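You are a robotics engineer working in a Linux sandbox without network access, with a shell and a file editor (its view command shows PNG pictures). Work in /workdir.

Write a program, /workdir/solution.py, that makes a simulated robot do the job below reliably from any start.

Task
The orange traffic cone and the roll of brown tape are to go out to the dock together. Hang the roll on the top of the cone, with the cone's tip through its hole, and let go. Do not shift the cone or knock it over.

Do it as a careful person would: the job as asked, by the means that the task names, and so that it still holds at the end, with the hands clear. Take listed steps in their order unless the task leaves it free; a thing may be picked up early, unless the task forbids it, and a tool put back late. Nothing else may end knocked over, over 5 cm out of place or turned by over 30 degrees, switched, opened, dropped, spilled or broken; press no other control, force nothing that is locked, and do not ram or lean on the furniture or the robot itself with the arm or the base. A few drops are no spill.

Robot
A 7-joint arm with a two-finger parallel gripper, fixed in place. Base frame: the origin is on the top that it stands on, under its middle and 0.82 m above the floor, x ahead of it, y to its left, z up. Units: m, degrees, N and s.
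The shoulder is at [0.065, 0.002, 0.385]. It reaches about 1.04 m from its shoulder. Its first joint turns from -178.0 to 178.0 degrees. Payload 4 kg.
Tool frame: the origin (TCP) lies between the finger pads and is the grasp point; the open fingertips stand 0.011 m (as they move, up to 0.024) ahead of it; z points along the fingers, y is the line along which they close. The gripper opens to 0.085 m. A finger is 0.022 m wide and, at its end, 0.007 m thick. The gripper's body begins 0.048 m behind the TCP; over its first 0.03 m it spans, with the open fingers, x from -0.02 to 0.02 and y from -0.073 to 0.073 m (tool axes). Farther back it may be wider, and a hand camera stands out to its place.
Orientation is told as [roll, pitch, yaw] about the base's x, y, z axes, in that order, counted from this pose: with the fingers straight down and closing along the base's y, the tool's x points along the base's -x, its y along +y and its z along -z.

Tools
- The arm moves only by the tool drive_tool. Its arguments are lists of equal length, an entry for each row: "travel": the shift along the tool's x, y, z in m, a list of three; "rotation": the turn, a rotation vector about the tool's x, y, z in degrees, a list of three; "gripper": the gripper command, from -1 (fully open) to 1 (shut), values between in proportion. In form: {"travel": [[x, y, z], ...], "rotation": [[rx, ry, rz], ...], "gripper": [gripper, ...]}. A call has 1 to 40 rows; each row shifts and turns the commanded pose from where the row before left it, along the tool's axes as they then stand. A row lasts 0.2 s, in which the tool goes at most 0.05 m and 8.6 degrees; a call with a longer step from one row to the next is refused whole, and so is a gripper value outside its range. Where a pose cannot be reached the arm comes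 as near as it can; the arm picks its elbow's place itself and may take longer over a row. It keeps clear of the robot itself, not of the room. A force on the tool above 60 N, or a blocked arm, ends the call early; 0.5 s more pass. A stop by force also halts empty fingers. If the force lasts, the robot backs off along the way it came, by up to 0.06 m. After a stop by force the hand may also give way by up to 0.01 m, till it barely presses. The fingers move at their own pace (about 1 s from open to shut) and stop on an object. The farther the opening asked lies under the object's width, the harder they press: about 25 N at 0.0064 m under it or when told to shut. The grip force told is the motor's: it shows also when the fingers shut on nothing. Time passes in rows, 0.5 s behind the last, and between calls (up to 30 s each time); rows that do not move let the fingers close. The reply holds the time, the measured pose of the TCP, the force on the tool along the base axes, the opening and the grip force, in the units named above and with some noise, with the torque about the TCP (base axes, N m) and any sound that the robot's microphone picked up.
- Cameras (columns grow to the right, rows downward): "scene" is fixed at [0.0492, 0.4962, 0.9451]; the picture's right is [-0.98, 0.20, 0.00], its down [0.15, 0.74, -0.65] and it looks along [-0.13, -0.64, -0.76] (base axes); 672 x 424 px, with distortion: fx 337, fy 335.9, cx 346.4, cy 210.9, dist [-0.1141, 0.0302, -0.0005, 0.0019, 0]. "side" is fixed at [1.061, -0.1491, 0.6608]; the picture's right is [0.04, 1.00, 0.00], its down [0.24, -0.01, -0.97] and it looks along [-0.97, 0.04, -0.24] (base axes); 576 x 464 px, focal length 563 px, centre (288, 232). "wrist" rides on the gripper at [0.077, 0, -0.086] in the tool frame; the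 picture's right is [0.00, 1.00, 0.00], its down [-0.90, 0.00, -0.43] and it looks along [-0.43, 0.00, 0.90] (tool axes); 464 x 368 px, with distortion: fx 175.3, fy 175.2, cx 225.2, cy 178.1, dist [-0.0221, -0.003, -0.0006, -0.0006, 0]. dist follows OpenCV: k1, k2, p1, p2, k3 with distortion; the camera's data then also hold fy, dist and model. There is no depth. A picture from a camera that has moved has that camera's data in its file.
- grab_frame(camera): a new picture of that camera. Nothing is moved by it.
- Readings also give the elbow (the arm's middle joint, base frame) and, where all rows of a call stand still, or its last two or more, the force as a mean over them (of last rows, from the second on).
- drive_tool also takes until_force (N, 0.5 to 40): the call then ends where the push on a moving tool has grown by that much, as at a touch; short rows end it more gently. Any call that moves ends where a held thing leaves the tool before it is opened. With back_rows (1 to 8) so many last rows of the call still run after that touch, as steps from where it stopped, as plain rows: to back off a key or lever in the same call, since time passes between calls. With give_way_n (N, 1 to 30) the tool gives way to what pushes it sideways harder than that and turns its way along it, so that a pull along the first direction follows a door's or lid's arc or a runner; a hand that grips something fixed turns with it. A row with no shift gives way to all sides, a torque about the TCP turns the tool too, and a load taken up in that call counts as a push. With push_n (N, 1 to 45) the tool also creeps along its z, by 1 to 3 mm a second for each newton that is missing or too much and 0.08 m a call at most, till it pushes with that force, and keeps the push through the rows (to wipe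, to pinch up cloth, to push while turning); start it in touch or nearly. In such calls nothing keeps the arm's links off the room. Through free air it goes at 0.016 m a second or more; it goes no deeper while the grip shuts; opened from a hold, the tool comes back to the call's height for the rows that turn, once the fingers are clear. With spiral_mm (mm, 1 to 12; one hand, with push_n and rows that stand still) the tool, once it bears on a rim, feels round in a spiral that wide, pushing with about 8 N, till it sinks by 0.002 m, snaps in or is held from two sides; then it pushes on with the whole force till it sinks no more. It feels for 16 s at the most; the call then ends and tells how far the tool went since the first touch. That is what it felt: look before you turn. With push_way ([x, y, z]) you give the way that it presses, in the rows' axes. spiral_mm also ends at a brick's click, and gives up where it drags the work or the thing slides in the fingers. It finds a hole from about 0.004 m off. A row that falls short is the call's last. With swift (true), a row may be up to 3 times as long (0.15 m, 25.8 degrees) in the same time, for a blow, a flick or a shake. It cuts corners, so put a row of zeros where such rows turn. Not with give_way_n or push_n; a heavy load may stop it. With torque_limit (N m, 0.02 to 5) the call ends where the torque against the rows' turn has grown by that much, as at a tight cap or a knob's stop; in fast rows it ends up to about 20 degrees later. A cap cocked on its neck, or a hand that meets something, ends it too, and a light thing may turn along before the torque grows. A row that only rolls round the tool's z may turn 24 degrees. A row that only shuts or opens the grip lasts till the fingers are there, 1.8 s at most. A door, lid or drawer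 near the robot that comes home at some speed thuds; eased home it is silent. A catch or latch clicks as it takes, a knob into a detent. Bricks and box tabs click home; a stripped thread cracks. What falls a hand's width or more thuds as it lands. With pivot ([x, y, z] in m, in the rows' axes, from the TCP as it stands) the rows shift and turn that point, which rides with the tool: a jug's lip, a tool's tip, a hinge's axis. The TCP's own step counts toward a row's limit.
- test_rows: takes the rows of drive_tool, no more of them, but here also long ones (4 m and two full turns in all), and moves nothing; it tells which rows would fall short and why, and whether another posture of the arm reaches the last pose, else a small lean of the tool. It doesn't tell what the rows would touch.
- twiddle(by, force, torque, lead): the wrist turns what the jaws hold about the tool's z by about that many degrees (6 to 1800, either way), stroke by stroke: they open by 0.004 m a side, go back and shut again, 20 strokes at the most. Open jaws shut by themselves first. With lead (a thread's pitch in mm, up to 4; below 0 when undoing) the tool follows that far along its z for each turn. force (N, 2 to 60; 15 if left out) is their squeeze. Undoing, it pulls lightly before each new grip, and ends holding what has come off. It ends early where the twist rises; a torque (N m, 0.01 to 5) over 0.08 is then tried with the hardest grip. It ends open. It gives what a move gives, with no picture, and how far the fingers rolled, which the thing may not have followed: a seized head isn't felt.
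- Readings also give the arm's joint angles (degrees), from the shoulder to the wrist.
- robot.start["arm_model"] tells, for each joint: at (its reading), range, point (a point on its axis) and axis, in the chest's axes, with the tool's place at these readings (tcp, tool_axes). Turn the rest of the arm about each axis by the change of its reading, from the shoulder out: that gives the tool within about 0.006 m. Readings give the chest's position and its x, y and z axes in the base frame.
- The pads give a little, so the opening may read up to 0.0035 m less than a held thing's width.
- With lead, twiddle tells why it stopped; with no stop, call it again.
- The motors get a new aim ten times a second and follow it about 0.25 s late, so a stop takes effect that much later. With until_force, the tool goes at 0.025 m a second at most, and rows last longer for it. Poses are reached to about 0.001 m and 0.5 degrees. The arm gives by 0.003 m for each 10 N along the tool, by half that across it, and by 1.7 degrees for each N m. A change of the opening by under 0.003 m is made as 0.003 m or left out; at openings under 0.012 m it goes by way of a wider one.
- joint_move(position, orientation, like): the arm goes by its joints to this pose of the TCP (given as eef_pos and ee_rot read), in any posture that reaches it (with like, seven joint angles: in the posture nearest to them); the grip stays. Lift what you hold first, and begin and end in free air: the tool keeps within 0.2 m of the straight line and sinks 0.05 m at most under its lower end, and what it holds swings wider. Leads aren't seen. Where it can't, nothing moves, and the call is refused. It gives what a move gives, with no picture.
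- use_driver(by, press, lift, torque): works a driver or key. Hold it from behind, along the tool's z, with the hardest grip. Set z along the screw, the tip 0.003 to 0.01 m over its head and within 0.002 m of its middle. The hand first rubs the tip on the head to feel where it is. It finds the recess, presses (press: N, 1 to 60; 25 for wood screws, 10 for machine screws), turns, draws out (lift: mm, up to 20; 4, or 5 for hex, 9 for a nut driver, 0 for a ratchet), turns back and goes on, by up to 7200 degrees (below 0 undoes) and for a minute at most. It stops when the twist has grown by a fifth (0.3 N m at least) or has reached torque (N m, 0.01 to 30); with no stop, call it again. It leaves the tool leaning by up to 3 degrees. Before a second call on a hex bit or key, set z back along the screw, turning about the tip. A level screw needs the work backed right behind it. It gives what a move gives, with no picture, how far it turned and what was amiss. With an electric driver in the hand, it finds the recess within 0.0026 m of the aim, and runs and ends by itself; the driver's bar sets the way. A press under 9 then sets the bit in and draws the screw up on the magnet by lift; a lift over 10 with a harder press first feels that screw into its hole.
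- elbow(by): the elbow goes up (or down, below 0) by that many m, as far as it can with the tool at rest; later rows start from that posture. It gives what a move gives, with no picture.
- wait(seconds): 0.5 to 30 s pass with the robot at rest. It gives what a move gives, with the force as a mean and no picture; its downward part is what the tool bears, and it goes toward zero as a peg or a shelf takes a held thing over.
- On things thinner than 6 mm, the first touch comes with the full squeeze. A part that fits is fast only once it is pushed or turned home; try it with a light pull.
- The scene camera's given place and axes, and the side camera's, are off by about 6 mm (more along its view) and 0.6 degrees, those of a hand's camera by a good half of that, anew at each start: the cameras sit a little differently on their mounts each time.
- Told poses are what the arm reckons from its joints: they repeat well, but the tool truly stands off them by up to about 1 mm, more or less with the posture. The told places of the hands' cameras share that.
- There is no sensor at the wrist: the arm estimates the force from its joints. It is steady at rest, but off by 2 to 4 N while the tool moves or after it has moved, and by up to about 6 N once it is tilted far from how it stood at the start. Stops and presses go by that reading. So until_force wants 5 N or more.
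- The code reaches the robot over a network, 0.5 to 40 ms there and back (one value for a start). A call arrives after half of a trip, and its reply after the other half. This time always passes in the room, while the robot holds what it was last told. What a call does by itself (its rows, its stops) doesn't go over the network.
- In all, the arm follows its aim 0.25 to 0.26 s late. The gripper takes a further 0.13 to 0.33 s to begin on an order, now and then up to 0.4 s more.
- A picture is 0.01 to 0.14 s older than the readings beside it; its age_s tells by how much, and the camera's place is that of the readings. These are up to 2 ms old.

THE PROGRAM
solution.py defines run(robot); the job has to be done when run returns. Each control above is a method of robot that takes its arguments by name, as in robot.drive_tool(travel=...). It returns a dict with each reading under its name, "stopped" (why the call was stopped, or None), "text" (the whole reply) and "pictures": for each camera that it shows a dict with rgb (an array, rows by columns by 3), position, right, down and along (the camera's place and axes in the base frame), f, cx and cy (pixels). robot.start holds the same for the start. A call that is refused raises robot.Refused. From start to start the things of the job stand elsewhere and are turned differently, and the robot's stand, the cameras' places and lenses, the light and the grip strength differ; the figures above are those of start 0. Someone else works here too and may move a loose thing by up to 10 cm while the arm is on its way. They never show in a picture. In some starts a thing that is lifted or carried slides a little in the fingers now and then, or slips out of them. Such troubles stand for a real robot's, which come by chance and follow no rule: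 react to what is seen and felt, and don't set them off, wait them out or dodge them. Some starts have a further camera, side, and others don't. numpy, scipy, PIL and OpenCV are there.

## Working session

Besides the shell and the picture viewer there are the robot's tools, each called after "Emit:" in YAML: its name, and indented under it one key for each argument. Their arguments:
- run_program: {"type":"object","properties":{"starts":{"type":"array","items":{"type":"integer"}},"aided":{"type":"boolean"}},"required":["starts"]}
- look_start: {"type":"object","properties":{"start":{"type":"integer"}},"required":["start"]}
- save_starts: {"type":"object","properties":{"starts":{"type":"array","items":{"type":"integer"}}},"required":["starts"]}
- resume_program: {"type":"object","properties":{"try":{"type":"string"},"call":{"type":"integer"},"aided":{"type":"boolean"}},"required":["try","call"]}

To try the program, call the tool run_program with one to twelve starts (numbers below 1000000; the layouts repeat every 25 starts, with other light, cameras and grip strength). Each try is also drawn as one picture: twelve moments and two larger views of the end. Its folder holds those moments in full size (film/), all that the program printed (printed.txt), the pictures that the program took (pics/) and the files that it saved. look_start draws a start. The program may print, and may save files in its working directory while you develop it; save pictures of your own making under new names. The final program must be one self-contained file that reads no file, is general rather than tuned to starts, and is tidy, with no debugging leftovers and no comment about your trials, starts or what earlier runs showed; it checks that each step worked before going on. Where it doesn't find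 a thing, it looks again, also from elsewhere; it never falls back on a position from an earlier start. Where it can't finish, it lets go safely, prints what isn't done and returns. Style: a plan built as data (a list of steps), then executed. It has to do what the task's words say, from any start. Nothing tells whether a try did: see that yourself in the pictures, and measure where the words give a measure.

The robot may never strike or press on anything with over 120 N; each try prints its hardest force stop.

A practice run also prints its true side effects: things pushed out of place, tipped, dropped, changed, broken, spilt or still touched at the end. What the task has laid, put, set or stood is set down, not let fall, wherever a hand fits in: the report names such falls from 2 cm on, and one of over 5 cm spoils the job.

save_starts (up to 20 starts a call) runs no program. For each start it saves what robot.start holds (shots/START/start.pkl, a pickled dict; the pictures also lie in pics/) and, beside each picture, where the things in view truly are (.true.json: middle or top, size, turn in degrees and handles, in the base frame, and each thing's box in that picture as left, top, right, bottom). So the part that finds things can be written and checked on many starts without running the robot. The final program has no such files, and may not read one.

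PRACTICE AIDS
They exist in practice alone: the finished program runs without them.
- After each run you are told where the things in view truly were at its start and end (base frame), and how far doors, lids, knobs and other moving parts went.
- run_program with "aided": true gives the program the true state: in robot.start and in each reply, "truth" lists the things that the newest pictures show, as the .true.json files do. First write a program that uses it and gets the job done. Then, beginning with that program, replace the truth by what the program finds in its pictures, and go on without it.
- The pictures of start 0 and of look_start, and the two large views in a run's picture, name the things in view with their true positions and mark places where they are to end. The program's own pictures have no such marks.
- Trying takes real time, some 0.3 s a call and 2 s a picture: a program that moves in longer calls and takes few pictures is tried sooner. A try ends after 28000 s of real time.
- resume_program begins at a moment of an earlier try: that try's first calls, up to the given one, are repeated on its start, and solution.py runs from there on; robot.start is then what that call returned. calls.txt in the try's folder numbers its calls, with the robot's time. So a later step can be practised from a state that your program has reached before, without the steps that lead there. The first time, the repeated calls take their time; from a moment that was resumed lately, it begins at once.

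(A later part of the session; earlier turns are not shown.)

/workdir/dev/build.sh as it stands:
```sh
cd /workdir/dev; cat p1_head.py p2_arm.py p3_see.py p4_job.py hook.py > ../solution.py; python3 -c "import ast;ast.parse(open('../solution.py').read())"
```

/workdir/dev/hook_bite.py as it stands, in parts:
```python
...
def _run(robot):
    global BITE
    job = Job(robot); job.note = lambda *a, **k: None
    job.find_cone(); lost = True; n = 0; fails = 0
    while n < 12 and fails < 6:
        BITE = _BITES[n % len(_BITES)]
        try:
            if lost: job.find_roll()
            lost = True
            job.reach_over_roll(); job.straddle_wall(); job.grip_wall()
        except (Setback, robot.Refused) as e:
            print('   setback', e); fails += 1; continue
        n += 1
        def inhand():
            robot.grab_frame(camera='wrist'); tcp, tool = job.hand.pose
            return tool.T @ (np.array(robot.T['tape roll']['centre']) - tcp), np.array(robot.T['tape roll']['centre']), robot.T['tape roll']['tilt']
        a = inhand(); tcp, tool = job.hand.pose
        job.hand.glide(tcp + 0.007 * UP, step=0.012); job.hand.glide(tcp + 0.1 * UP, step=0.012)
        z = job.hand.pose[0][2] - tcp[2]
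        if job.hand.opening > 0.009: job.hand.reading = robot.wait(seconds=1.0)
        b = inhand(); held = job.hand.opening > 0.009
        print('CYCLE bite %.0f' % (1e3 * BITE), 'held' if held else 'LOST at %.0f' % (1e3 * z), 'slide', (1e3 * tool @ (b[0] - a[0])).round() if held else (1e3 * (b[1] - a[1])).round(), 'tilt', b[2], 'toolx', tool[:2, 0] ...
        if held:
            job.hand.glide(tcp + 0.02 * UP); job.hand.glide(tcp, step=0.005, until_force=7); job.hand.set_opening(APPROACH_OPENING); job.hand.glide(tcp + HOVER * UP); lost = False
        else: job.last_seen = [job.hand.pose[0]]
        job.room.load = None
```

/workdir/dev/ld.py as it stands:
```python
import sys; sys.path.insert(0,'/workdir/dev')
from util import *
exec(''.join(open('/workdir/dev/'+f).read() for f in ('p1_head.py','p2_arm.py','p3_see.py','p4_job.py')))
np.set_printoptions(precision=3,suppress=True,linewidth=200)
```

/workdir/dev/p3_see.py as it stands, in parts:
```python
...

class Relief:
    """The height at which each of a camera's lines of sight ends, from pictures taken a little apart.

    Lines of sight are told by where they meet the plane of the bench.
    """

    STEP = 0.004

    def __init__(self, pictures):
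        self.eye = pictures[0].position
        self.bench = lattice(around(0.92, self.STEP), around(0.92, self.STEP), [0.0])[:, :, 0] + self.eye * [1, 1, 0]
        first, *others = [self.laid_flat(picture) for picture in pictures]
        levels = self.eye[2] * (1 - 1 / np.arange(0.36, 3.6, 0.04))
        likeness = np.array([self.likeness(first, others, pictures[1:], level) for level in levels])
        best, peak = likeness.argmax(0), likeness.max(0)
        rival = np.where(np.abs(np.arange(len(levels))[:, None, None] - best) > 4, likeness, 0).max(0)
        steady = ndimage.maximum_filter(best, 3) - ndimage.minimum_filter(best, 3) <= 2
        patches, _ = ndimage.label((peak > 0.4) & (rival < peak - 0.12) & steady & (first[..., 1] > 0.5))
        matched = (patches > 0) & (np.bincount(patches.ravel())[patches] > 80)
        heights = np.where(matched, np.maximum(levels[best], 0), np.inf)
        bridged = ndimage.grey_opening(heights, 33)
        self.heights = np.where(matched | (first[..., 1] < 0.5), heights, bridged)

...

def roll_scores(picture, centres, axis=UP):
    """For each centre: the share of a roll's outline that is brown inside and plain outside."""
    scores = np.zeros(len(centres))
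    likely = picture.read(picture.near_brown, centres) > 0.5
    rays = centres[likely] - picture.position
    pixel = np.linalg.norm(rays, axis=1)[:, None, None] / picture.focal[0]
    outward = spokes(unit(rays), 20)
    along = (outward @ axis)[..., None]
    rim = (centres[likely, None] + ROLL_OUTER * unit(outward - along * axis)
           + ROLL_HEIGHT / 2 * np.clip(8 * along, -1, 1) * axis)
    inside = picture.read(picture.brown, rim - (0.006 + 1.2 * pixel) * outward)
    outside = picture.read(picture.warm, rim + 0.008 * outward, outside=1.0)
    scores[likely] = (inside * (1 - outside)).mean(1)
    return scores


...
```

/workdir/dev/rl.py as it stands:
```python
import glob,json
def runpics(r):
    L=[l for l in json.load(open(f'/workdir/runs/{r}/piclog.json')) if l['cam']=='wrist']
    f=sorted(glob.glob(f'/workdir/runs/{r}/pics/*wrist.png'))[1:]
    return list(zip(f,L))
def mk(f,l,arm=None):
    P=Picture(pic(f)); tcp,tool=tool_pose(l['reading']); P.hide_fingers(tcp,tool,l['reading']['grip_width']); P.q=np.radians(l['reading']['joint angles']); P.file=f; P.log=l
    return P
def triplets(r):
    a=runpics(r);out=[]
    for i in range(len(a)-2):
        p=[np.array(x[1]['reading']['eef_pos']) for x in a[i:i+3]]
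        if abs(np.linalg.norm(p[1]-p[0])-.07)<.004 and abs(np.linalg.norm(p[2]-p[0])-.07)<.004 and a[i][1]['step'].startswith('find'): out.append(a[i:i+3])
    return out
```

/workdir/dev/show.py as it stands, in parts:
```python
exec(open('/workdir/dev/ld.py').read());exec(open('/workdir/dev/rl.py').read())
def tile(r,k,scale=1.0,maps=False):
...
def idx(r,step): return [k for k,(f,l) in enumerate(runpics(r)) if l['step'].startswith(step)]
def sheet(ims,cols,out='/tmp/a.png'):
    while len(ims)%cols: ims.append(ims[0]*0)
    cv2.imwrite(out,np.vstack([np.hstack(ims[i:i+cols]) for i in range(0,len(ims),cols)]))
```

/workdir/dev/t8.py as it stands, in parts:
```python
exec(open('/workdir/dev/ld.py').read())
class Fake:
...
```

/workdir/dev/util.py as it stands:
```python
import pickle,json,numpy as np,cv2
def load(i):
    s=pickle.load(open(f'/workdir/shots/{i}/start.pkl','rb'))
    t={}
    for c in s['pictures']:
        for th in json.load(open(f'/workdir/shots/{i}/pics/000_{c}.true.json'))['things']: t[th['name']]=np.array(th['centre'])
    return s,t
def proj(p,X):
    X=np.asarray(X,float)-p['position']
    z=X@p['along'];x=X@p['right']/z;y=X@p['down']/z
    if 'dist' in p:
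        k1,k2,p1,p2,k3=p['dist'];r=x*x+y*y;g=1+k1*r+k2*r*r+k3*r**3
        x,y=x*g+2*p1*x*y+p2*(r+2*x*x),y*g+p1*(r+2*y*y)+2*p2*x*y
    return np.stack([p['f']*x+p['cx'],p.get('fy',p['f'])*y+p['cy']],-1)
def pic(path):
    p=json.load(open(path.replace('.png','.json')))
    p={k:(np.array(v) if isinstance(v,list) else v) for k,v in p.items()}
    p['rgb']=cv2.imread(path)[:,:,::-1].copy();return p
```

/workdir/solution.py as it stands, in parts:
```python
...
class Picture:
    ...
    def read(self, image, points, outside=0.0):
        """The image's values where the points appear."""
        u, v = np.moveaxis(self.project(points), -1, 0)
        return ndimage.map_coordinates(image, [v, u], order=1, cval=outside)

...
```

Emit:
run_program:
  starts: [40,62,48,29]
  aided: true

```text
start 40: the program ran to its end; ended at 166 s after 120 calls; force stops 0; side effects: none; picture: runs/021_start40/film.png
truly, at the start (base frame, m): tape roll middle [0.894, 0.09, 0.024], turned 25.0 degrees; traffic cone middle [0.503, 0.128, 0.23], turned -98.0 degrees
truly, at the end (base frame, m): tape roll middle [0.895, 0.096, 0.024], turned 28.0 degrees; traffic cone middle [0.503, 0.128, 0.23], turned -98.0 degrees; film roll middle [1.13, 0.24, 0.17], turned 90.0 degrees; tea box middle [0.55, 0.42, 0.035], turned 160.0 degrees
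   17 survey 1.6228 [0.8997 0.1005 0.024 ] [0. 0. 1.] true [0.894 0.09  0.024] 0
reach over the roll: no clear way to the roll is known
   27 survey 1.6001 [0.9044 0.0923 0.024 ] [0. 0. 1.] true [0.894 0.09  0.024] 0
reach over the roll: no clear way to the roll is known
   36 survey 1.5581 [0.905  0.0929 0.024 ] [0. 0. 1.] true [0.894 0.09  0.024] 0
reach over the roll: no clear way to the roll is known
   46 survey 1.6036 [0.9031 0.0827 0.024 ] [0. 0. 1.] true [0.894 0.09  0.024] 0
   46 grasp [-0.4476  0.8942  0.    ] -1 55 [ 0.0502 28.0382  7.8405] [-13.2584  69.0615 -28.6398  72.2556  48.844   -7.3012 -10.5918] 
   61 place [-0.342   0.9397  0.    ] [ 0.0447 19.7276  1.8138] [ 21.6255 -11.397  -12.821  109.7677  37.8139  36.2546 -44.3162] 
thread the tip through the hole: the tip does not show in the hole
   72 place [-0.342   0.9397  0.    ] [ 0.0447 20.4068  1.5587] [ 21.3434 -10.7389 -14.5277 108.9117  38.6413  37.322  -46.4963] 
thread the tip through the hole: the tip does not show in the hole
   80 place [-0.342   0.9397  0.    ] [ 0.0448 20.6583  1.545 ] [ 21.8287 -10.6988 -13.7641 108.7703  37.7615  37.3495 -45.0298] 
thread the tip through the hole: the tip does not show in the hole
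   88 place [-0.342   0.9397  0.    ] [ 0.045  20.6525  1.5436] [ 30.0635 -10.4846  -7.3781 108.4695  40.1688  39.1267 -47.3307] 
thread the tip through the hole: the tip does not show in the hole
   96 place [-0.342   0.9397  0.    ] [ 0.0448 20.7358  1.5446] [ 22.7737 -10.6468 -12.9669 108.5467  37.7479  37.6779 -45.1815] 
thread the tip through the hole: the tip does not show in the hole
   104 place [-0.342   0.9397  0.    ] [ 0.0449 20.6727  1.5371] [ 24.3869 -10.5063 -12.1641 108.6168  39.3176  38.2838 -46.5904] 
thread the tip through the hole: the tip does not show in the hole
Not done: could not thread the tip through the hole, so the roll may not hang on the cone.

start 62: the program ran to its end; ended at 235 s after 163 calls; force stops 0; side effects: none; picture: runs/021_start62/film.png
truly, at the start (base frame, m): tape roll middle [0.87, 0.104, 0.024], turned -133.0 degrees; traffic cone middle [0.535, 0.126, 0.23], turned -170.0 degrees
truly, at the end (base frame, m): tape roll middle [0.533, 0.126, 0.429], turned -98.0 degrees; traffic cone middle [0.535, 0.126, 0.23], turned -170.0 degrees
.68/1 w 0.0484 [0.8699 0.1049 0.0282] tilt 1 ERR [-0.1  0.9  4.2] true tilt 0
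   ! 29 drive_tool 35.0 [0.8857, 0.0612, 0.1222] 0.0 stopped in row 6: the held thing left the tool; the commanded pose is now the measured one
lift the roll: the roll slipped out of the fingers
   42 survey 1.6247 [0.8888 0.095  0.024 ] [0. 0. 1.] true [0.882 0.092 0.024] 0
   42 grasp [-0.6638  0.7479  0.    ] -1 55 [ 0.0257 25.9218 10.6023] [-14.0077  68.6938 -20.9229  68.4449 107.7882 -23.5024 -62.6451] 
   49 roll share 0.70/1 w 0.048 [0.8826 0.0934 0.0229] tilt 1 ERR [ 0.6  1.4 -1.1] true tilt 0
   ! 57 drive_tool 78.6 [0.848, 0.1231, 0.119] 0.0 stopped in row 6: the held thing left the tool; the commanded pose is now the measured one
lift the roll: the roll slipped out of the fingers
   69 survey 1.5419 [0.8828 0.1112 0.024 ] [0. 0. 1.] true [0.88  0.109 0.024] 0
   69 grasp [-0.6638  0.7479  0.    ] -1 55 [ 0.0247 26.8706 10.4128] [-13.6985  68.4588 -23.0068  70.2971 105.6808 -20.9116 -59.8925] 
   ! 82 drive_tool 115.9 [0.8462, 0.1396, 0.1328] 0.0 stopped in row 7: the held thing left the tool; the commanded pose is now the measured one
lift the roll: the roll slipped out of the fingers
   95 survey 1.5621 [0.8877 0.1518 0.024 ] [0. 0. 1.] true [0.889 0.148 0.024] 0
   95 grasp [-0.8348  0.5506  0.    ] -1 55 [ 0.0193 19.2084 10.75  ] [-14.0857  74.4656 -27.3611  55.5674 -43.1334  35.6576 100.6919] 
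   100 roll share 0.69/1 w 0.0484 [0.8892 0.1484 0.0235] tilt 1 ERR [ 0.2  0.4 -0.5] true tilt 0
   109 place [-1.  0.  0.] [ 0.0444 17.4459  1.7941] [-42.1668  14.0477 -30.8183  86.214  -48.2006  85.4301 104.2691] 
thread the tip through the hole: the tip does not show in the hole
   120 place [-1.  0.  0.] [ 0.047  19.5957  1.3348] [-44.683   12.8774 -35.0293  85.7298 -45.5306  83.411  100.5288] 
thread the tip through the hole: the tip does not show in the hole
   128 place [-1.  0.  0.] [ 0.0467 17.1597  1.3563] [-38.0018  12.3094 -26.7838  85.0207 -46.7174  85.4839 101.3998] 
thread the tip through the hole: the tip does not show in the hole
   136 place [-1.  0.  0.] [ 0.0467 16.7269  1.3489] [-36.8424  12.0245 -24.9018  85.4118 -47.6503  85.7652 101.9552] 
thread the tip through the hole: the tip does not show in the hole
   144 place [-1.  0.  0.] [ 0.0497 17.9876  1.0474] [-34.7007  10.3686 -24.3298  83.8773 -44.0642  84.7774  98.6764] 
   162 roll share 0.56/44 w 0.0276 [0.5324 0.1263 0.4301] tilt 3 ERR [-0.6  0.3  1.1] true tilt 5
Done: the roll hangs on the cone.

start 48: the program ran to its end; ended at 1343 s after 579 calls; force stops 0; side effects: table tape tipped; table tape on the floor; table tape was dropped, not set down; picture: runs/021_start48/film.png
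truly, at the start (base frame, m): tape roll middle [0.782, 0.216, 0.024], turned -130.0 degrees; traffic cone middle [0.333, 0.019, 0.23], turned 113.0 degrees
truly, at the end (base frame, m): tape roll middle [-0.255, -0.635, -0.791], turned 158.0 degrees; traffic cone middle [0.333, 0.019, 0.23], turned 113.0 degrees
.7071] true [-0.255 -0.635 -0.791] 175
   492 survey 0.6182 [ 0.3731 -0.1958  0.024 ] [0. 0. 1.] true [-0.255 -0.635 -0.791] 175
   492 survey 0.9602 [ 0.4044 -0.186   0.0605] [-0.0195  0.9237  0.3827] true [-0.255 -0.635 -0.791] 175
   499 survey 0.6057 [ 0.7052 -0.3243  0.024 ] [0. 0. 1.] true [-0.255 -0.635 -0.791] 175
   499 survey 0.7788 [ 0.6876 -0.3137  0.0605] [ 0.6271 -0.6785  0.3827] true [-0.255 -0.635 -0.791] 175
   REFUSED joint_move [0.1821, 0.0279, 0.9348] [21.2, -28.7, 31.9, 42.6, -37.3, 108.1, -157.6] -> {'position': [-0.122, 0.062, 0.946], 'orientation': [-79.196, -65.165, 133.8], 'like': [23.877, -46.718, 9.423, 27.52, -38.892, 113.562, -161.77]}
a move was refused: it found no way there; nothing moved
   OFF 508 [  32.  -57.  -44.   51.  -28.  105. -103.] [40.7, -36.5, -95.7, 50.5, 20.4, 101.8, -132.6] from [39.1, -56.1, -30.2, 48.7, -22.7, 107.1, -110.1]
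   OFF 509 [ 26. -58. -58.  53. -31. 102. -96.] [28.0, -54.0, -67.2, 53.4, -22.7, 98.8, -100.8] from [40.7, -36.5, -95.7, 50.5, 20.4, 101.8, -132.6]
   516 survey 0.0913 [-0.3265 -0.1361  0.024 ] [0. 0. 1.] true [-0.255 -0.635 -0.791] 175
   516 survey 0.2897 [-0.559   0.9328  0.0555] [-0.9509 -0.3094  0.    ] true [-0.255 -0.635 -0.791] 175
   533 survey 0.7484 [0.1436 1.0467 0.0766] [0. 0. 1.] true [-0.255 -0.635 -0.791] 175
   533 survey 0.9379 [0.129  1.0633 0.0555] [-0.991   0.1339  0.    ] true [-0.255 -0.635 -0.791] 175
   540 survey 0.6174 [0.4439 0.7987 0.0896] [0. 0. 1.] true [-0.255 -0.635 -0.791] 175
   540 survey 0.7888 [0.4816 0.8348 0.0605] [ 0.8706 -0.3093  0.3827] true [-0.255 -0.635 -0.791] 175
   553 survey 0.2472 [-0.3265 -0.1903  0.024 ] [0. 0. 1.] true [-0.255 -0.635 -0.791] 175
   553 survey 0.4262 [-0.3393 -0.2119  0.0555] [-0.9509 -0.3094  0.    ] true [-0.255 -0.635 -0.791] 175
   563 survey 0.5273 [ 0.3679 -0.0097  0.1708] [0. 0. 1.] true [-0.255 -0.635 -0.791] 175
   563 survey 0.7104 [0.4218 0.6714 0.0562] [0.1879 0.6817 0.7071] true [-0.255 -0.635 -0.791] 175
   571 survey 0.6323 [ 0.2062 -0.2116  0.024 ] [0. 0. 1.] true [-0.255 -0.635 -0.791] 175
   571 survey 0.8248 [-0.1882 -0.2258  0.0605] [0.412  0.8269 0.3827] true [-0.255 -0.635 -0.791] 175
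   578 survey 0.6222 [ 0.6039 -0.4287  0.024 ] [0. 0. 1.] true [-0.255 -0.635 -0.791] 175
   578 survey 0.8747 [ 0.2445 -0.1997  0.0605] [-0.0195  0.9237  0.3827] true [-0.255 -0.635 -0.791] 175
find the roll: the roll is nowhere to be seen
Not done: could not find the roll, so the roll may not hang on the cone.

start 29: the program ran to its end; ended at 269 s after 161 calls; force stops 0; side effects: none; picture: runs/021_start29/film.png
truly, at the start (base frame, m): tape roll middle [-0.004, -0.366, 0.024], turned 64.0 degrees; traffic cone middle [0.317, 0.167, 0.23], turned 40.0 degrees
truly, at the end (base frame, m): tape roll middle [0.315, 0.168, 0.43], turned 59.0 degrees; traffic cone middle [0.317, 0.167, 0.23], turned 40.0 degrees
748] [-12.4283  77.7478  67.7654 126.6194 -42.5844  17.0857 -58.7678] 
   27 roll share 0.65/1 w 0.0483 [-0.005  -0.3696  0.0148] tilt 6 ERR [-1.  -3.6 -9.2] true tilt 0
   ! 35 drive_tool 51.6 [0.0223, -0.4071, 0.1098] 0.0 stopped in row 5: the held thing left the tool; the commanded pose is now the measured one
lift the roll: the roll slipped out of the fingers
   47 survey 1.5736 [-0.01   -0.3896  0.024 ] [0. 0. 1.] true [-0.004 -0.386  0.024] 0
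   47 grasp [ 0.2009 -0.9796  0.    ] -1 55 [ 0.0316 33.8548  9.3283] [ -26.3597   71.5298   59.2309  111.1452   -3.7393   31.556  -100.5316] 
   51 roll share 0.50/44 w 0.0479 NONE ERR [-0.004 -0.386  0.024] true tilt 0
reach over the roll: the roll is not where it was
   65 survey 1.5717 [-0.003  -0.3829  0.024 ] [0. 0. 1.] true [-0.004 -0.386  0.024] 0
   65 grasp [ 0.5506  0.8348 -0.    ] -1 55 [ 0.0344 14.8407  9.8226] [-116.0265   57.6678   35.1876  130.1593  100.6068  -83.0757    8.7945] 
   ! 82 drive_tool 134.0 [0.0181, -0.344, 0.1426] 0.0 stopped in row 8: the held thing left the tool; the commanded pose is now the measured one
lift the roll: the roll slipped out of the fingers
   97 survey 1.5976 [ 0.0257 -0.3662  0.024 ] [0. 0. 1.] true [ 0.023 -0.362  0.024] 0
   97 grasp [-0.8942 -0.4476  0.    ] -1 55 [ 0.0503 20.2438  7.6373] [ -76.4201   68.9545   21.7302   65.7397    4.5523   96.7562 -150.9106] 
   102 roll share 0.70/1 w 0.0479 [ 0.0218 -0.3627  0.0249] tilt 1 ERR [-1.2 -0.7  0.9] true tilt 0
   ! 110 drive_tool 177.3 [-0.0165, -0.3882, 0.1398] 0.0 stopped in row 7: the held thing left the tool; the commanded pose is now the measured one
lift the roll: the roll slipped out of the fingers
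   122 survey 1.5716 [ 0.0403 -0.3827  0.024 ] [0. 0. 1.] true [ 0.04  -0.381  0.024] 0
   122 grasp [-0.8942 -0.4476  0.    ] -1 55 [ 0.0511 16.1878  7.3122] [ -70.3253   73.3505   35.8646   60.6989   -6.1908  100.8076 -143.2849] 
   126 roll share 0.62/44 w 0.0483 [ 0.038  -0.3813  0.0251] tilt 1 ERR [-2.  -0.3  1.1] true tilt 0
   135 place [-0.9848 -0.1736  0.    ] [ 0.0433 17.8629  2.3336] [ -53.7469   68.2633 -152.3224  108.3727   34.7157   77.5268    7.5748] 
   OFF 142 [ -68.   74. -159.  103.   24.   78.    7.] [-102.4, 54.0, -130.5, 102.0, -16.3, 77.7, 58.0] from [-171.7, 10.7, -113.2, 111.4, -30.5, 115.3, 131.9]
   OFF 143 [ -54.   68. -152.  108.   35.   78.    8.] [-69.1, 60.4, -141.6, 108.1, 19.0, 68.7, 28.2] from [-102.4, 54.0, -130.5, 102.0, -16.3, 77.7, 58.0]
Done: the roll hangs on the cone.
```

```bash
cd /workdir/dev; sed -i 's/SLANTS = (12, 20, 30, 42, 55)  # degrees/SLANTS = (12, 20, 30, 42)     # degrees/' p1_head.py; grep -n SLANTS p1_head.py; sh build.sh; head -24 ../runs/021_start48/printed.txt | cut -c1-210; echo; grep -c . ../runs/021_start48/printed.txt; grep -E "^[a-z]" ../runs/021_start48/printed.txt | cut -c1-120; grep -E "CONE GAP|leant" ../runs/021*/printed.txt | cut -c1-200
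```

```text
48:SLANTS = (12, 20, 30, 42)     # degrees from the vertical along the wall: the less, the surer the hold
   14 survey 1.569 [0.7844 0.2159 0.024 ] [0. 0. 1.] true [0.782 0.216 0.024] 0
   14 grasp [0.3158 0.9488 0.    ] -1 55 [ 0.0058 27.5621 13.2375] [  44.6506   66.7757   20.4597   71.4335   68.874    28.7644 -118.4453] 
   20 roll share 0.56/44 w 0.0483 [0.786  0.2113 0.0223] tilt 5 ERR [ 4.  -4.7 -1.7] true tilt 0
   ! 29 drive_tool 47.6 [0.7941, 0.2562, 0.1437] 0.0 stopped in row 8: the held thing left the tool; the commanded pose is now the measured one
lift the roll: the roll slipped out of the fingers
   40 survey 1.5822 [0.8004 0.2492 0.024 ] [0. 0. 1.] true [0.793 0.255 0.024] 0
   40 grasp [-0.5506 -0.8348  0.    ] 1 55 [ 0.0053 25.7945 13.0547] [  44.4415   67.8489   19.4558   68.0672 -123.0647  -41.611    63.7844] 
   47 roll share 0.68/1 w 0.0483 [0.7951 0.2511 0.024 ] tilt 2 ERR [ 2.1 -3.9  0. ] true tilt 0
   ! 56 drive_tool 84.7 [0.7658, 0.2166, 0.1071] 0.0 stopped in row 4: the held thing left the tool; the commanded pose is now the measured one
lift the roll: the roll slipped out of the fingers
   69 survey 1.6381 [0.7895 0.2596 0.024 ] [0. 0. 1.] true [0.797 0.251 0.024] 0
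   69 grasp [-0.4476  0.8942  0.    ] -1 55 [ 0.0511 18.6231  7.5721] [  43.7744   64.4873   38.4905   93.4309 -145.9928   37.7415  123.5899] 
   75 roll share 0.68/1 w 0.0483 [0.8029 0.2503 0.0225] tilt 1 ERR [ 5.9 -0.7 -1.5] true tilt 0
   84 place [-0.9848  0.1736  0.    ] [ 0.0484 16.6306  1.5879] [ 29.0965 -34.3464  50.1057 112.4424 -30.2838  82.218   89.5155] 
   OFF 85 [  39.   43.   42.   96. -120.   48.  115.] [40.7, 55.7, 40.3, 94.2, -133.6, 42.9, 119.6] from [42.4, 65.2, 39.5, 92.2, -143.9, 39.0, 121.6]
   ! 85 joint_move 129.5 [0.772, 0.2934, 0.2457] 0.0 heard: thud / stopped: the held thing left the tool; the commanded pose is now the measured one
carry the roll to the cone: the roll slipped out of the fingers
   97 survey 1.5463 [0.8145 0.2938 0.024 ] [0. 0. 1.] true [0.81  0.288 0.024] 0
   97 grasp [-0.2009  0.9796  0.    ] -1 55 [ 0.0511 31.7315  7.4113] [ 44.2834  65.1111  26.5423  79.6662  -9.0674 -12.4041 -22.3862] 
   101 roll share 0.49/45 w 0.0483 NONE ERR [0.81  0.288 0.024] true tilt 0
reach over the roll: the roll is not where it was
   113 survey 1.6107 [0.812  0.2799 0.024 ] [0. 0. 1.] true [0.81  0.288 0.024] 0
   113 grasp [-0.5506 -0.8348  0.    ] 1 55 [ 0.0511 21.6111  8.5061] [ 52.6939  74.2844  39.012   60.1192  26.2258  38.9784 -97.5375] 
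   117 roll share 0.66/1 w 0.0483 [0.8132 0.2847 0.0233] tilt 0 ERR [ 3.2 -3.3 -0.7] true tilt 0

132
lift the roll: the roll slipped out of the fingers
lift the roll: the roll slipped out of the fingers
carry the roll to the cone: the roll slipped out of the fingers
reach over the roll: the roll is not where it was
thread the tip through the hole: the tip does not show in the hole
thread the tip through the hole: the tip does not show in the hole
thread the tip through the hole: the tip does not show in the hole
thread the tip through the hole: the tip does not show in the hole
thread the tip through the hole: the roll slipped out of the fingers
check the result: the roll is not on the cone
find the roll: the roll is nowhere to be seen
find the roll: the roll is nowhere to be seen
find the roll: the roll is nowhere to be seen
a move was refused: it found no way there; nothing moved
find the roll: the roll is nowhere to be seen
```

```bash
cd /workdir/dev; sed -e 's/global BITE/global SLANTS/' -e 's/BITE = _BITES\[n % len(_BITES)\]/SLANTS = (_SL[(n + len(str(robot.start["eef_pos"]))) % len(_SL)],)/' -e "s/'CYCLE bite %.0f' % (1e3 \* BITE)/'CYCLE slant %d' % SLANTS[0]/" -e 's/job.find_cone(); lost/job.find_cone(); job.measure_cone(); lost/' -e 's/seconds=1.0/seconds=4.0/' -e 's/while n < 12/while n < 9/' hook_bite.py > hook_slant.py; sh build.sh; (echo; echo "_SL = (12, 30, 42)"; cat hook_slant.py) >> ../solution.py; python3 -c "import ast;ast.parse(open('../solution.py').read())"; grep -n "SLANTS\|slant" hook_slant.py
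```

```text
4:    global SLANTS
8:        SLANTS = (_SL[(n + len(str(robot.start["eef_pos"]))) % len(_SL)],)
24:        print('CYCLE slant %d' % SLANTS[0], 'held' if held else 'LOST at %.0f' % (1e3 * z), 'slide', (1e3 * tool @ (b[0] - a[0])).round() if held else (1e3 * (b[1] - a[1])).round(), 'tilt', b[2], 'toolx', tool[:2, 0].round(1), 'grip', job.hand.reading['gripper_force'])
```

Emit:
run_program:
  starts: [44,47,41,35,46,29,38,53]
  aided: true

```text
start 44: the program ran to its end; ended at 1246 s after 545 calls; force stops 0; side effects: table tape tipped; table tape on the floor; table tape was dropped, not set down; picture: runs/022_start44/film.png
truly, at the start (base frame, m): tape roll middle [0.658, 0.049, 0.024], turned 147.0 degrees; traffic cone middle [0.321, 0.105, 0.23], turned 13.0 degrees
truly, at the end (base frame, m): traffic cone middle [0.321, 0.105, 0.23], turned 13.0 degrees
   setback the roll has moved
CYCLE slant 12 held slide [-1. -1.  0.] tilt 4 toolx [ 0.2 -1. ] grip 36.9
CYCLE slant 30 held slide [ 0. -0.  1.] tilt 0 toolx [ 0.4 -0.8] grip 36.5
CYCLE slant 42 held slide [  5.   8. -21.] tilt 21 toolx [ 0.5 -0.6] grip 36.9
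   ! 90 drive_tool 143.4 [0.6047, 0.0444, 0.0612] 0.0208 stopped in row 4: the force on the tool changed by as much as was asked; the commanded pose now lies on the row's line, as far along as the tool got
CYCLE slant 12 held slide [-0.  1. -0.] tilt 0 toolx [1.  0.2] grip 36.9
   ! 125 drive_tool 199.4 [0.5668, -0.0356, 0.1558] 0.0 stopped in row 8: the held thing left the tool; the commanded pose is now the measured one
CYCLE slant 30 LOST at 101 slide [   7. -203. -120.] tilt 159 toolx [ 0.9 -0. ] grip 17.6
   ! 127 drive_tool 201.9 [0.5667, -0.0357, 0.1555] 0.0853 heard: thud, thud
   setback the roll is nowhere to be seen
   REFUSED joint_move [-0.1526, 0.0284, 1.0463] [3.6, 11.4, -108.8, 22.6, -75.3, 105.2, 59.4] -> {'position': [0.03, 0.105, 1.044], 'orientation': [111.359, 69.858, 125.653], 'like': [6.243, 29.497, -104.832, 34.571, -73.262, 105.178, 49.795]}
a move was refused: it found no way there; nothing moved
   setback no clear way to the roll is known
   setback the roll is nowhere to be seen
   OFF 426 [ 22. -46.   5.  45. -36.  73.   3.] [8.0, -43.5, 24.6, 45.4, -66.8, 84.3, 11.8] from [25.6, -30.2, 2.0, 48.7, -29.9, 76.6, 20.1]
   setback the roll is nowhere to be seen
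   setback no clear way to the roll is known

start 47: the program ran to its end; ended at 303 s after 198 calls; force stops 0; side effects: none; picture: runs/022_start47/film.png
truly, at the start (base frame, m): tape roll middle [0.636, 0.06, 0.024], turned 82.0 degrees; traffic cone middle [0.338, 0.04, 0.23], turned -46.0 degrees
truly, at the end (base frame, m): tape roll middle [0.623, 0.069, 0.024], turned 137.0 degrees; traffic cone middle [0.338, 0.04, 0.23], turned -46.0 degrees; tea box middle [0.45, 0.42, 0.035], turned 160.0 degrees; film roll middle [1.03, 0.24, 0.17], turned 90.0 degrees
CYCLE slant 30 held slide [1. 0. 0.] tilt 0 toolx [ 0.6 -0.6] grip 33.6
CYCLE slant 42 held slide [-1. -0. -0.] tilt 0 toolx [ 0.7 -0.2] grip 33.8
   ! 67 drive_tool 101.2 [0.5924, 0.0723, 0.1239] 0.0 stopped in row 6: the held thing left the tool; the commanded pose is now the measured one
CYCLE slant 12 LOST at 70 slide [-4. 17.  0.] tilt 0 toolx [0.3 0.9] grip 27.4
   ! 93 drive_tool 134.4 [0.6385, 0.1214, 0.1555] 0.0 heard: thud / stopped in row 8: the held thing left the tool; the commanded pose is now the measured one
CYCLE slant 30 LOST at 100 slide [-19. -11.   0.] tilt 0 toolx [ 0.8 -0.3] grip 21.0
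CYCLE slant 42 held slide [ 1.  0. -0.] tilt 0 toolx [ 0.6 -0.4] grip 33.6
CYCLE slant 12 held slide [ 0. -0.  0.] tilt 0 toolx [ 0.8 -0.5] grip 33.7
CYCLE slant 30 held slide [-1. -1.  1.] tilt 0 toolx [ 0.7 -0.5] grip 33.7
CYCLE slant 42 held slide [-1.  0.  0.] tilt 0 toolx [ 0.6 -0.4] grip 34.2
CYCLE slant 12 held slide [ 1. -0.  0.] tilt 0 toolx [ 0.8 -0.5] grip 33.8

start 41: the program ran to its end; ended at 274 s after 189 calls; force stops 0; side effects: none; picture: runs/022_start41/film.png
truly, at the start (base frame, m): tape roll middle [0.619, 0.176, 0.024], turned 91.0 degrees; traffic cone middle [0.277, 0.17, 0.23], turned 93.0 degrees
truly, at the end (base frame, m): tape roll middle [0.616, 0.176, 0.024], turned 108.0 degrees; traffic cone middle [0.277, 0.17, 0.23], turned 93.0 degrees; tea box middle [0.4, 0.42, 0.035], turned 160.0 degrees; film roll middle [0.98, 0.24, 0.17], turned 90.0 degrees; soap box middle [0.2, 0.35, 0.03], turned 170.0 degrees
CYCLE slant 42 held slide [ 0.  0. -0.] tilt 0 toolx [-0.1  0.7] grip 35.7
CYCLE slant 12 held slide [ 0. -0.  0.] tilt 0 toolx [-0.9  0.3] grip 35.6
CYCLE slant 30 held slide [-0. -0.  0.] tilt 0 toolx [-0.4  0.8] grip 35.7
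CYCLE slant 42 held slide [ 1. -0.  0.] tilt 0 toolx [-0.2  0.7] grip 35.8
CYCLE slant 12 held slide [ 1. -0. -0.] tilt 0 toolx [-0.9  0.3] grip 35.8
   ! 122 drive_tool 177.0 [0.5867, 0.147, 0.115] 0.0 stopped in row 5: the held thing left the tool; the commanded pose is now the measured one
CYCLE slant 30 LOST at 60 slide [-5.  2.  0.] tilt 0 toolx [-0.4  0.8] grip 25.9
CYCLE slant 42 held slide [ 1.  1. -0.] tilt 0 toolx [0.1 0.7] grip 35.9
CYCLE slant 12 held slide [-12.   8. -25.] tilt 27 toolx [-0.2  1. ] grip 35.8
   ! 169 drive_tool 244.6 [0.5747, 0.1628, 0.0626] 0.0212 stopped in row 5: the force on the tool changed by as much as was asked; the commanded pose now lies on the row's line, as far along as the tool got
CYCLE slant 30 held slide [ 1.  0. -0.] tilt 1 toolx [0.1 0.9] grip 36.2

start 35: the program ran to its end; ended at 356 s after 238 calls; force stops 0; side effects: none; picture: runs/022_start35/film.png
truly, at the start (base frame, m): tape roll middle [0.704, 0.195, 0.024], turned 44.0 degrees; traffic cone middle [0.319, 0.12, 0.23], turned -108.0 degrees
truly, at the end (base frame, m): tape roll middle [0.659, 0.06, 0.024], turned -177.0 degrees; traffic cone middle [0.319, 0.12, 0.23], turned -108.0 degrees; tea box middle [0.5, 0.42, 0.035], turned 160.0 degrees; soap box middle [0.3, 0.35, 0.03], turned 170.0 degrees
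   setback the roll is not where it was
CYCLE slant 30 held slide [ -1. -10. -22.] tilt 22 toolx [ 0.8 -0.3] grip 43.5
   ! 53 drive_tool 81.7 [0.6895, 0.0877, 0.0623] 0.0207 stopped in row 5: the force on the tool changed by as much as was asked; the commanded pose now lies on the row's line, as far along as the tool got
   ! 69 drive_tool 107.4 [0.7137, 0.0829, 0.1364] 0.0 stopped in row 7: the held thing left the tool; the commanded pose is now the measured one
CYCLE slant 42 LOST at 82 slide [-27. -36.   3.] tilt 3 toolx [0.7 0.2] grip 24.0
CYCLE slant 12 held slide [ 1. -0. -0.] tilt 0 toolx [0.7 0.7] grip 43.5
   ! 113 drive_tool 172.3 [0.6864, 0.0328, 0.1273] 0.0 stopped in row 6: the held thing left the tool; the commanded pose is now the measured one
CYCLE slant 30 LOST at 72 slide [-17. -48.   3.] tilt 3 toolx [0.8 0.2] grip 34.8
CYCLE slant 42 held slide [-0.  0. -0.] tilt 0 toolx [ 0.7 -0. ] grip 43.8
   ! 158 drive_tool 239.2 [0.6322, 0.0665, 0.1405] 0.0 stopped in row 7: the held thing left the tool; the commanded pose is now the measured one
CYCLE slant 12 LOST at 85 slide [-20.   7.   1.] tilt 1 toolx [0.7 0.6] grip 19.3
   OFF 176 [-11.  43. -19. 111.  10.   0.  16.] [-10.9, 43.2, -19.1, 111.0, 16.8, 0.3, 9.9] from [-2.4, 34.0, -5.4, 96.5, 0.6, 25.7, -16.8]
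   ! 186 drive_tool 277.6 [0.6187, 0.0874, 0.1103] 0.0 stopped in row 5: the held thing left the tool; the commanded pose is now the measured one
CYCLE slant 30 LOST at 55 slide [13.  5.  0.] tilt 0 toolx [0.8 0.4] grip 34.1
CYCLE slant 42 held slide [ 1. -0.  1.] tilt 0 toolx [0.7 0.3] grip 43.7
CYCLE slant 12 held slide [ 0. -0.  0.] tilt 0 toolx [0.7 0.6] grip 44.2

start 46: the program ran to its end; ended at 298 s after 208 calls; force stops 0; side effects: none; picture: runs/022_start46/film.png
truly, at the start (base frame, m): tape roll middle [0.686, 0.205, 0.024], turned -11.0 degrees; traffic cone middle [0.408, 0.058, 0.23], turned -12.0 degrees
truly, at the end (base frame, m): tape roll middle [0.667, 0.329, 0.024], turned -4.0 degrees; traffic cone middle [0.408, 0.058, 0.23], turned -12.0 degrees; tea box middle [0.5, 0.42, 0.035], turned 160.0 degrees; bagged bundle middle [0.75, 0.62, 0.1], turned 110.0 degrees; soap box middle [0.3, 0.35, 0.03], turned 170.0 degrees; film roll middle [1.08, 0.24, 0.17], turned 90.0 degrees
   setback the roll has moved
CYCLE slant 12 held slide [ -6.   5. -14.] tilt 14 toolx [ 0.4 -0.9] grip 20.4
   ! 51 drive_tool 69.0 [0.6464, 0.2793, 0.0606] 0.0211 stopped in row 4: the force on the tool changed by as much as was asked; the commanded pose now lies on the row's line, as far along as the tool got
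   ! 65 drive_tool 88.2 [0.6421, 0.2857, 0.1562] 0.0 stopped in row 8: the held thing left the tool; the commanded pose is now the measured one
CYCLE slant 30 LOST at 101 slide [20. 16.  0.] tilt 0 toolx [ 0.4 -0.8] grip 17.3
CYCLE slant 42 held slide [ 1. -0. -0.] tilt 0 toolx [ 0.6 -0.4] grip 20.8
CYCLE slant 12 held slide [1. 0. 0.] tilt 2 toolx [ 0.6 -0.7] grip 20.8
CYCLE slant 30 held slide [ 1. -1.  0.] tilt 0 toolx [ 0.6 -0.7] grip 20.7
   ! 144 drive_tool 201.1 [0.6805, 0.2745, 0.1567] 0.0 heard: thud / stopped in row 8: the held thing left the tool; the commanded pose is now the measured one
CYCLE slant 42 LOST at 102 slide [-23.  23.   0.] tilt 0 toolx [ 0.7 -0.2] grip 16.6
CYCLE slant 12 held slide [ 0.  1. -0.] tilt 2 toolx [0.1 1. ] grip 20.6
CYCLE slant 30 held slide [-0.  1. -0.] tilt 0 toolx [0.8 0.4] grip 21.0
   ! 207 drive_tool 297.6 [0.6645, 0.2914, 0.1153] 0.0 stopped in row 5: the held thing left the tool; the commanded pose is now the measured one
CYCLE slant 42 LOST at 61 slide [-8. -5.  0.] tilt 0 toolx [ 0.7 -0. ] grip 16.3

start 29: the program ran to its end; ended at 312 s after 205 calls; force stops 0; side effects: none; picture: runs/022_start29/film.png
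truly, at the start (base frame, m): tape roll middle [-0.004, -0.366, 0.024], turned 64.0 degrees; traffic cone middle [0.317, 0.167, 0.23], turned 40.0 degrees
truly, at the end (base frame, m): tape roll middle [-0.037, -0.329, 0.024], turned 41.0 degrees; traffic cone middle [0.317, 0.167, 0.23], turned 40.0 degrees; film roll middle [-0.17, -0.509, 0.17], turned -45.0 degrees; tea box middle [0.368, -0.226, 0.035], turned 25.0 degrees; bagged bundle middle [0.333, -0.544, 0.1], turned -25.0 degrees
CYCLE slant 12 held slide [-1. -0.  0.] tilt 0 toolx [-0.7 -0.7] grip 33.1
CYCLE slant 30 held slide [0. 1. 0.] tilt 0 toolx [-0.8 -0.4] grip 33.2
CYCLE slant 42 held slide [ 0.  1. -1.] tilt 0 toolx [-0.7 -0.3] grip 33.0
   ! 76 drive_tool 113.1 [0.0331, -0.4075, 0.0593] 0.0217 stopped in row 4: the force on the tool changed by as much as was asked; the commanded pose now lies on the row's line, as far along as the tool got
CYCLE slant 12 held slide [ 0.  0. -0.] tilt 0 toolx [-0.7 -0.7] grip 33.0
CYCLE slant 30 held slide [  2.  -2. -10.] tilt 9 toolx [-0.8 -0.4] grip 33.2
   ! 113 drive_tool 169.1 [0.0394, -0.412, 0.0598] 0.0217 stopped in row 4: the force on the tool changed by as much as was asked; the commanded pose now lies on the row's line, as far along as the tool got
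CYCLE slant 42 held slide [-0. -0.  1.] tilt 0 toolx [-0.7 -0.3] grip 31.9
   ! 130 drive_tool 193.4 [0.0449, -0.414, 0.0882] 0.0 stopped in row 5: the held thing left the tool; the commanded pose is now the measured one
   setback the roll lies otherwise than planned for
CYCLE slant 12 held slide [ -4.   2. -11.] tilt 10 toolx [1.  0.2] grip 33.0
   ! 164 drive_tool 244.5 [-0.047, -0.2875, 0.0584] 0.0213 stopped in row 4: the force on the tool changed by as much as was asked; the commanded pose now lies on the row's line, as far along as the tool got
CYCLE slant 30 held slide [  4.   1. -10.] tilt 10 toolx [-0.8  0.3] grip 33.1
   ! 182 drive_tool 272.8 [-0.0135, -0.292, 0.064] 0.0213 stopped in row 4: the force on the tool changed by as much as was asked; the commanded pose now lies on the row's line, as far along as the tool got
CYCLE slant 42 held slide [-0. -0.  0.] tilt 0 toolx [ 0.7 -0.2] grip 32.5

start 38: the program ran to its end; ended at 333 s after 228 calls; force stops 0; side effects: none; picture: runs/022_start38/film.png
truly, at the start (base frame, m): tape roll middle [0.054, -0.286, 0.024], turned 69.0 degrees; traffic cone middle [0.417, 0.311, 0.23], turned 110.0 degrees
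truly, at the end (base frame, m): tape roll middle [0.138, -0.21, 0.024], turned -3.0 degrees; traffic cone middle [0.417, 0.311, 0.23], turned 110.0 degrees; tea box middle [0.438, -0.156, 0.035], turned 25.0 degrees; bagged bundle middle [0.403, -0.474, 0.1], turned -25.0 degrees; film roll middle [-0.099, -0.438, 0.17], turned -45.0 degrees; soap box middle [0.53, 0.035, 0.03], turned 35.0 degrees
   setback the roll has moved
CYCLE slant 12 held slide [-0.  1.  0.] tilt 0 toolx [-0.4  0.9] grip 22.8
CYCLE slant 30 held slide [-1.  0.  0.] tilt 0 toolx [-0.2  0.8] grip 22.8
   ! 71 drive_tool 95.5 [0.1742, -0.2524, 0.0667] 0.0203 stopped in row 4: the force on the tool changed by as much as was asked; the commanded pose now lies on the row's line, as far along as the tool got
CYCLE slant 42 held slide [-0.  0.  0.] tilt 0 toolx [0.  0.7] grip 22.7
   ! 103 drive_tool 140.9 [0.1758, -0.2474, 0.1478] 0.0 stopped in row 8: the held thing left the tool; the commanded pose is now the measured one
CYCLE slant 12 LOST at 93 slide [  7. -10.   0.] tilt 0 toolx [-0.2  1. ] grip 18.1
CYCLE slant 30 held slide [-1.  1.  0.] tilt 4 toolx [-0.8  0.3] grip 22.8
   ! 135 drive_tool 192.1 [0.1287, -0.3085, 0.0589] 0.0237 stopped in row 4: the force on the tool changed by as much as was asked; the commanded pose now lies on the row's line, as far along as the tool got
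CYCLE slant 42 held slide [0. 0. 1.] tilt 0 toolx [-0.7  0.2] grip 23.2
CYCLE slant 12 held slide [-1. -0. -0.] tilt 0 toolx [-0.4  0.9] grip 23.4
   ! 171 drive_tool 244.2 [0.1725, -0.2433, 0.1044] 0.0 heard: thud / stopped in row 4: the held thing left the tool; the commanded pose is now the measured one
   ! 172 drive_tool 246.3 [0.1726, -0.2428, 0.0738] 0.0 stopped in row 8: the force on the tool changed by as much as was asked; the commanded pose now lies on the row's line, as far along as the tool got
   setback the roll lies otherwise than planned for
   OFF 184 [-146.  -16.  -33.  123.  -41.   64.   14.] [-140.0, -14.9, -28.2, 123.6, -39.4, 62.0, 12.5] from [-98.7, 4.5, 0.4, 122.4, -34.2, 60.7, -34.0]
CYCLE slant 30 held slide [-0.  0. -1.] tilt 1 toolx [0.3 0.8] grip 23.0
CYCLE slant 42 held slide [-1.  2. -2.] tilt 3 toolx [-0.2  0.7] grip 22.9
   ! 226 drive_tool 330.2 [0.1824, -0.2112, 0.0577] 0.0231 stopped in row 4: the force on the tool changed by as much as was asked; the commanded pose now lies on the row's line, as far along as the tool got

start 53: the program ran to its end; ended at 267 s after 180 calls; force stops 0; side effects: none; picture: runs/022_start53/film.png
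truly, at the start (base frame, m): tape roll middle [0.677, 0.156, 0.024], turned 3.0 degrees; traffic cone middle [0.374, -0.002, 0.23], turned -179.0 degrees
truly, at the end (base frame, m): tape roll middle [0.676, 0.189, 0.024], turned 12.0 degrees; traffic cone middle [0.374, -0.002, 0.23], turned -179.0 degrees; tea box middle [0.5, 0.42, 0.035], turned 160.0 degrees; film roll middle [1.08, 0.24, 0.17], turned 90.0 degrees; soap box middle [0.3, 0.35, 0.03], turned 170.0 degrees
CYCLE slant 12 held slide [-0. -1.  0.] tilt 0 toolx [ 0.8 -0.5] grip 21.4
CYCLE slant 30 held slide [-0.  0.  0.] tilt 0 toolx [ 0.8 -0.3] grip 22.5
CYCLE slant 42 held slide [-0. -1. -1.] tilt 0 toolx [ 0.7 -0. ] grip 21.6
CYCLE slant 12 held slide [-0. -1. -0.] tilt 0 toolx [ 0.9 -0.3] grip 21.8
CYCLE slant 30 held slide [-1.  0.  0.] tilt 0 toolx [ 0.9 -0.1] grip 21.5
CYCLE slant 42 held slide [ 0. -0.  1.] tilt 0 toolx [ 0.7 -0. ] grip 21.7
CYCLE slant 12 held slide [-1.  1.  0.] tilt 0 toolx [ 0.9 -0.3] grip 21.8
CYCLE slant 30 held slide [ 1. -1.  1.] tilt 0 toolx [ 0.9 -0.1] grip 21.5
CYCLE slant 42 held slide [-0. -1. -0.] tilt 0 toolx [ 0.7 -0. ] grip 22.0
```

```bash
cd /workdir/dev; sh build.sh; cat > t9.py <<'E'
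exec(open('/workdir/dev/ld.py').read());exec(open('/workdir/dev/rl.py').read())
src=open('/workdir/dev/p3_see.py').read()
a=src.index('class Relief');b=src.index('def roll_scores')
exec(src[a:b].replace("        bridged =","        self.void = matched & (levels[best] < -0.2); self.matched = matched\n        bridged ="))
ims=[]
for r in ['019_start44','019_start47','019_start50','019_start42','022_start29','022_start38']:
    tr=triplets(r)[0];P=[mk(*x) for x in tr];R=Relief(P)
    rgb=pic(tr[0][0])['rgb'];im=np.dstack([P[0].read(rgb[...,c].astype(np.float32),R.bench) for c in (2,1,0)])
    im[R.void]=im[R.void]*.5+[0,0,127]
    ims.append(im.astype(np.uint8)[::-1,::-1].copy())
cv2.imwrite('/tmp/a.png',np.vstack([np.hstack(ims[:3]),np.hstack(ims[3:])]))
E
python3 t9.py; grep -h -B0 "slipped" ../runs/01[4569]*/printed.txt | sort | uniq -c; python3 - <<'E'
import glob,json,numpy as np,re
for f in sorted(glob.glob('/workdir/runs/01[4569]*/notes.txt')):
    for l in open(f):
        m=re.search(r'roll share.*w 0.02.*true tilt (\d+)',l)
        if m and 9<int(m.group(1))<170: print(f.split('/')[3],l.strip()[:150])
E
```

```text
     12 --
      7 carry the roll to the cone: the roll slipped out of the fingers
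      6 lift the roll: the roll slipped out of the fingersTraceback (most recent call last):
  File "/workdir/dev/t9.py", line 7, in <module>
    tr=triplets(r)[0];P=[mk(*x) for x in tr];R=Relief(P)
       ~~~~~~~~~~~^^^
IndexError: list index out of range
```

View /tmp/a.png

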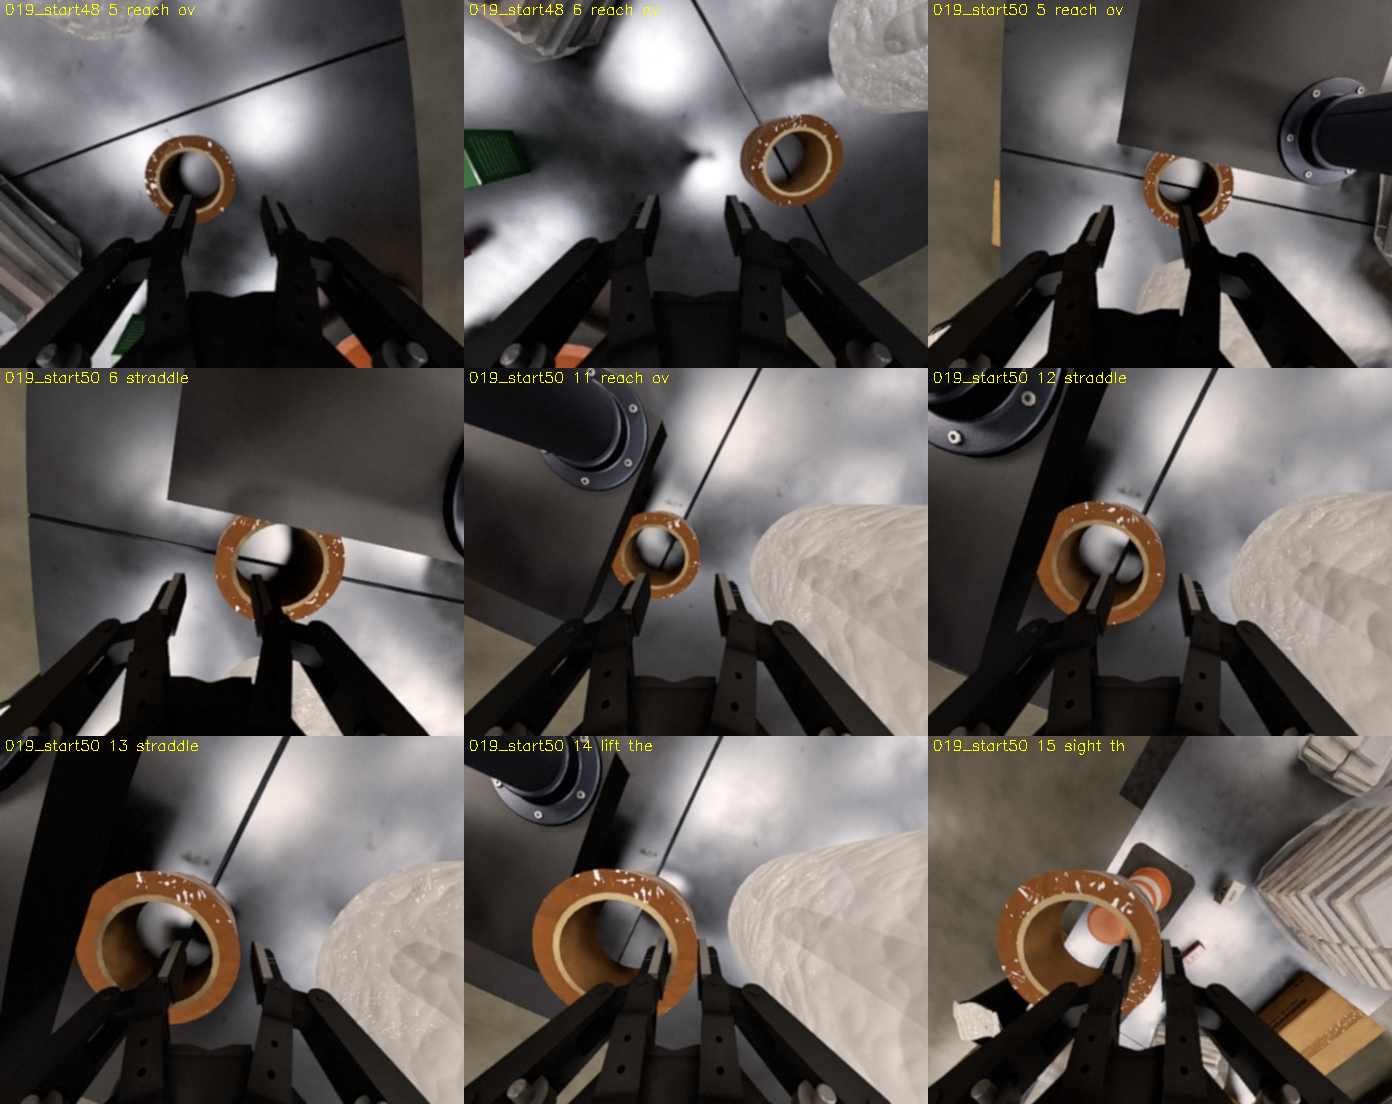

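```bash
cd /workdir/dev; sed -i "s/'022_start29','022_start38'/'021_start29','016_start38'/" t9.py; ls -d ../runs/016*; python3 t9.py
```

```text
../runs/016_start19
../runs/016_start30
../runs/016_start32
../runs/016_start33
../runs/016_start34
../runs/016_start35
../runs/016_start36
../runs/016_start37
../runs/016_start38
../runs/016_start39
../runs/016_start40
../runs/016_start41
```

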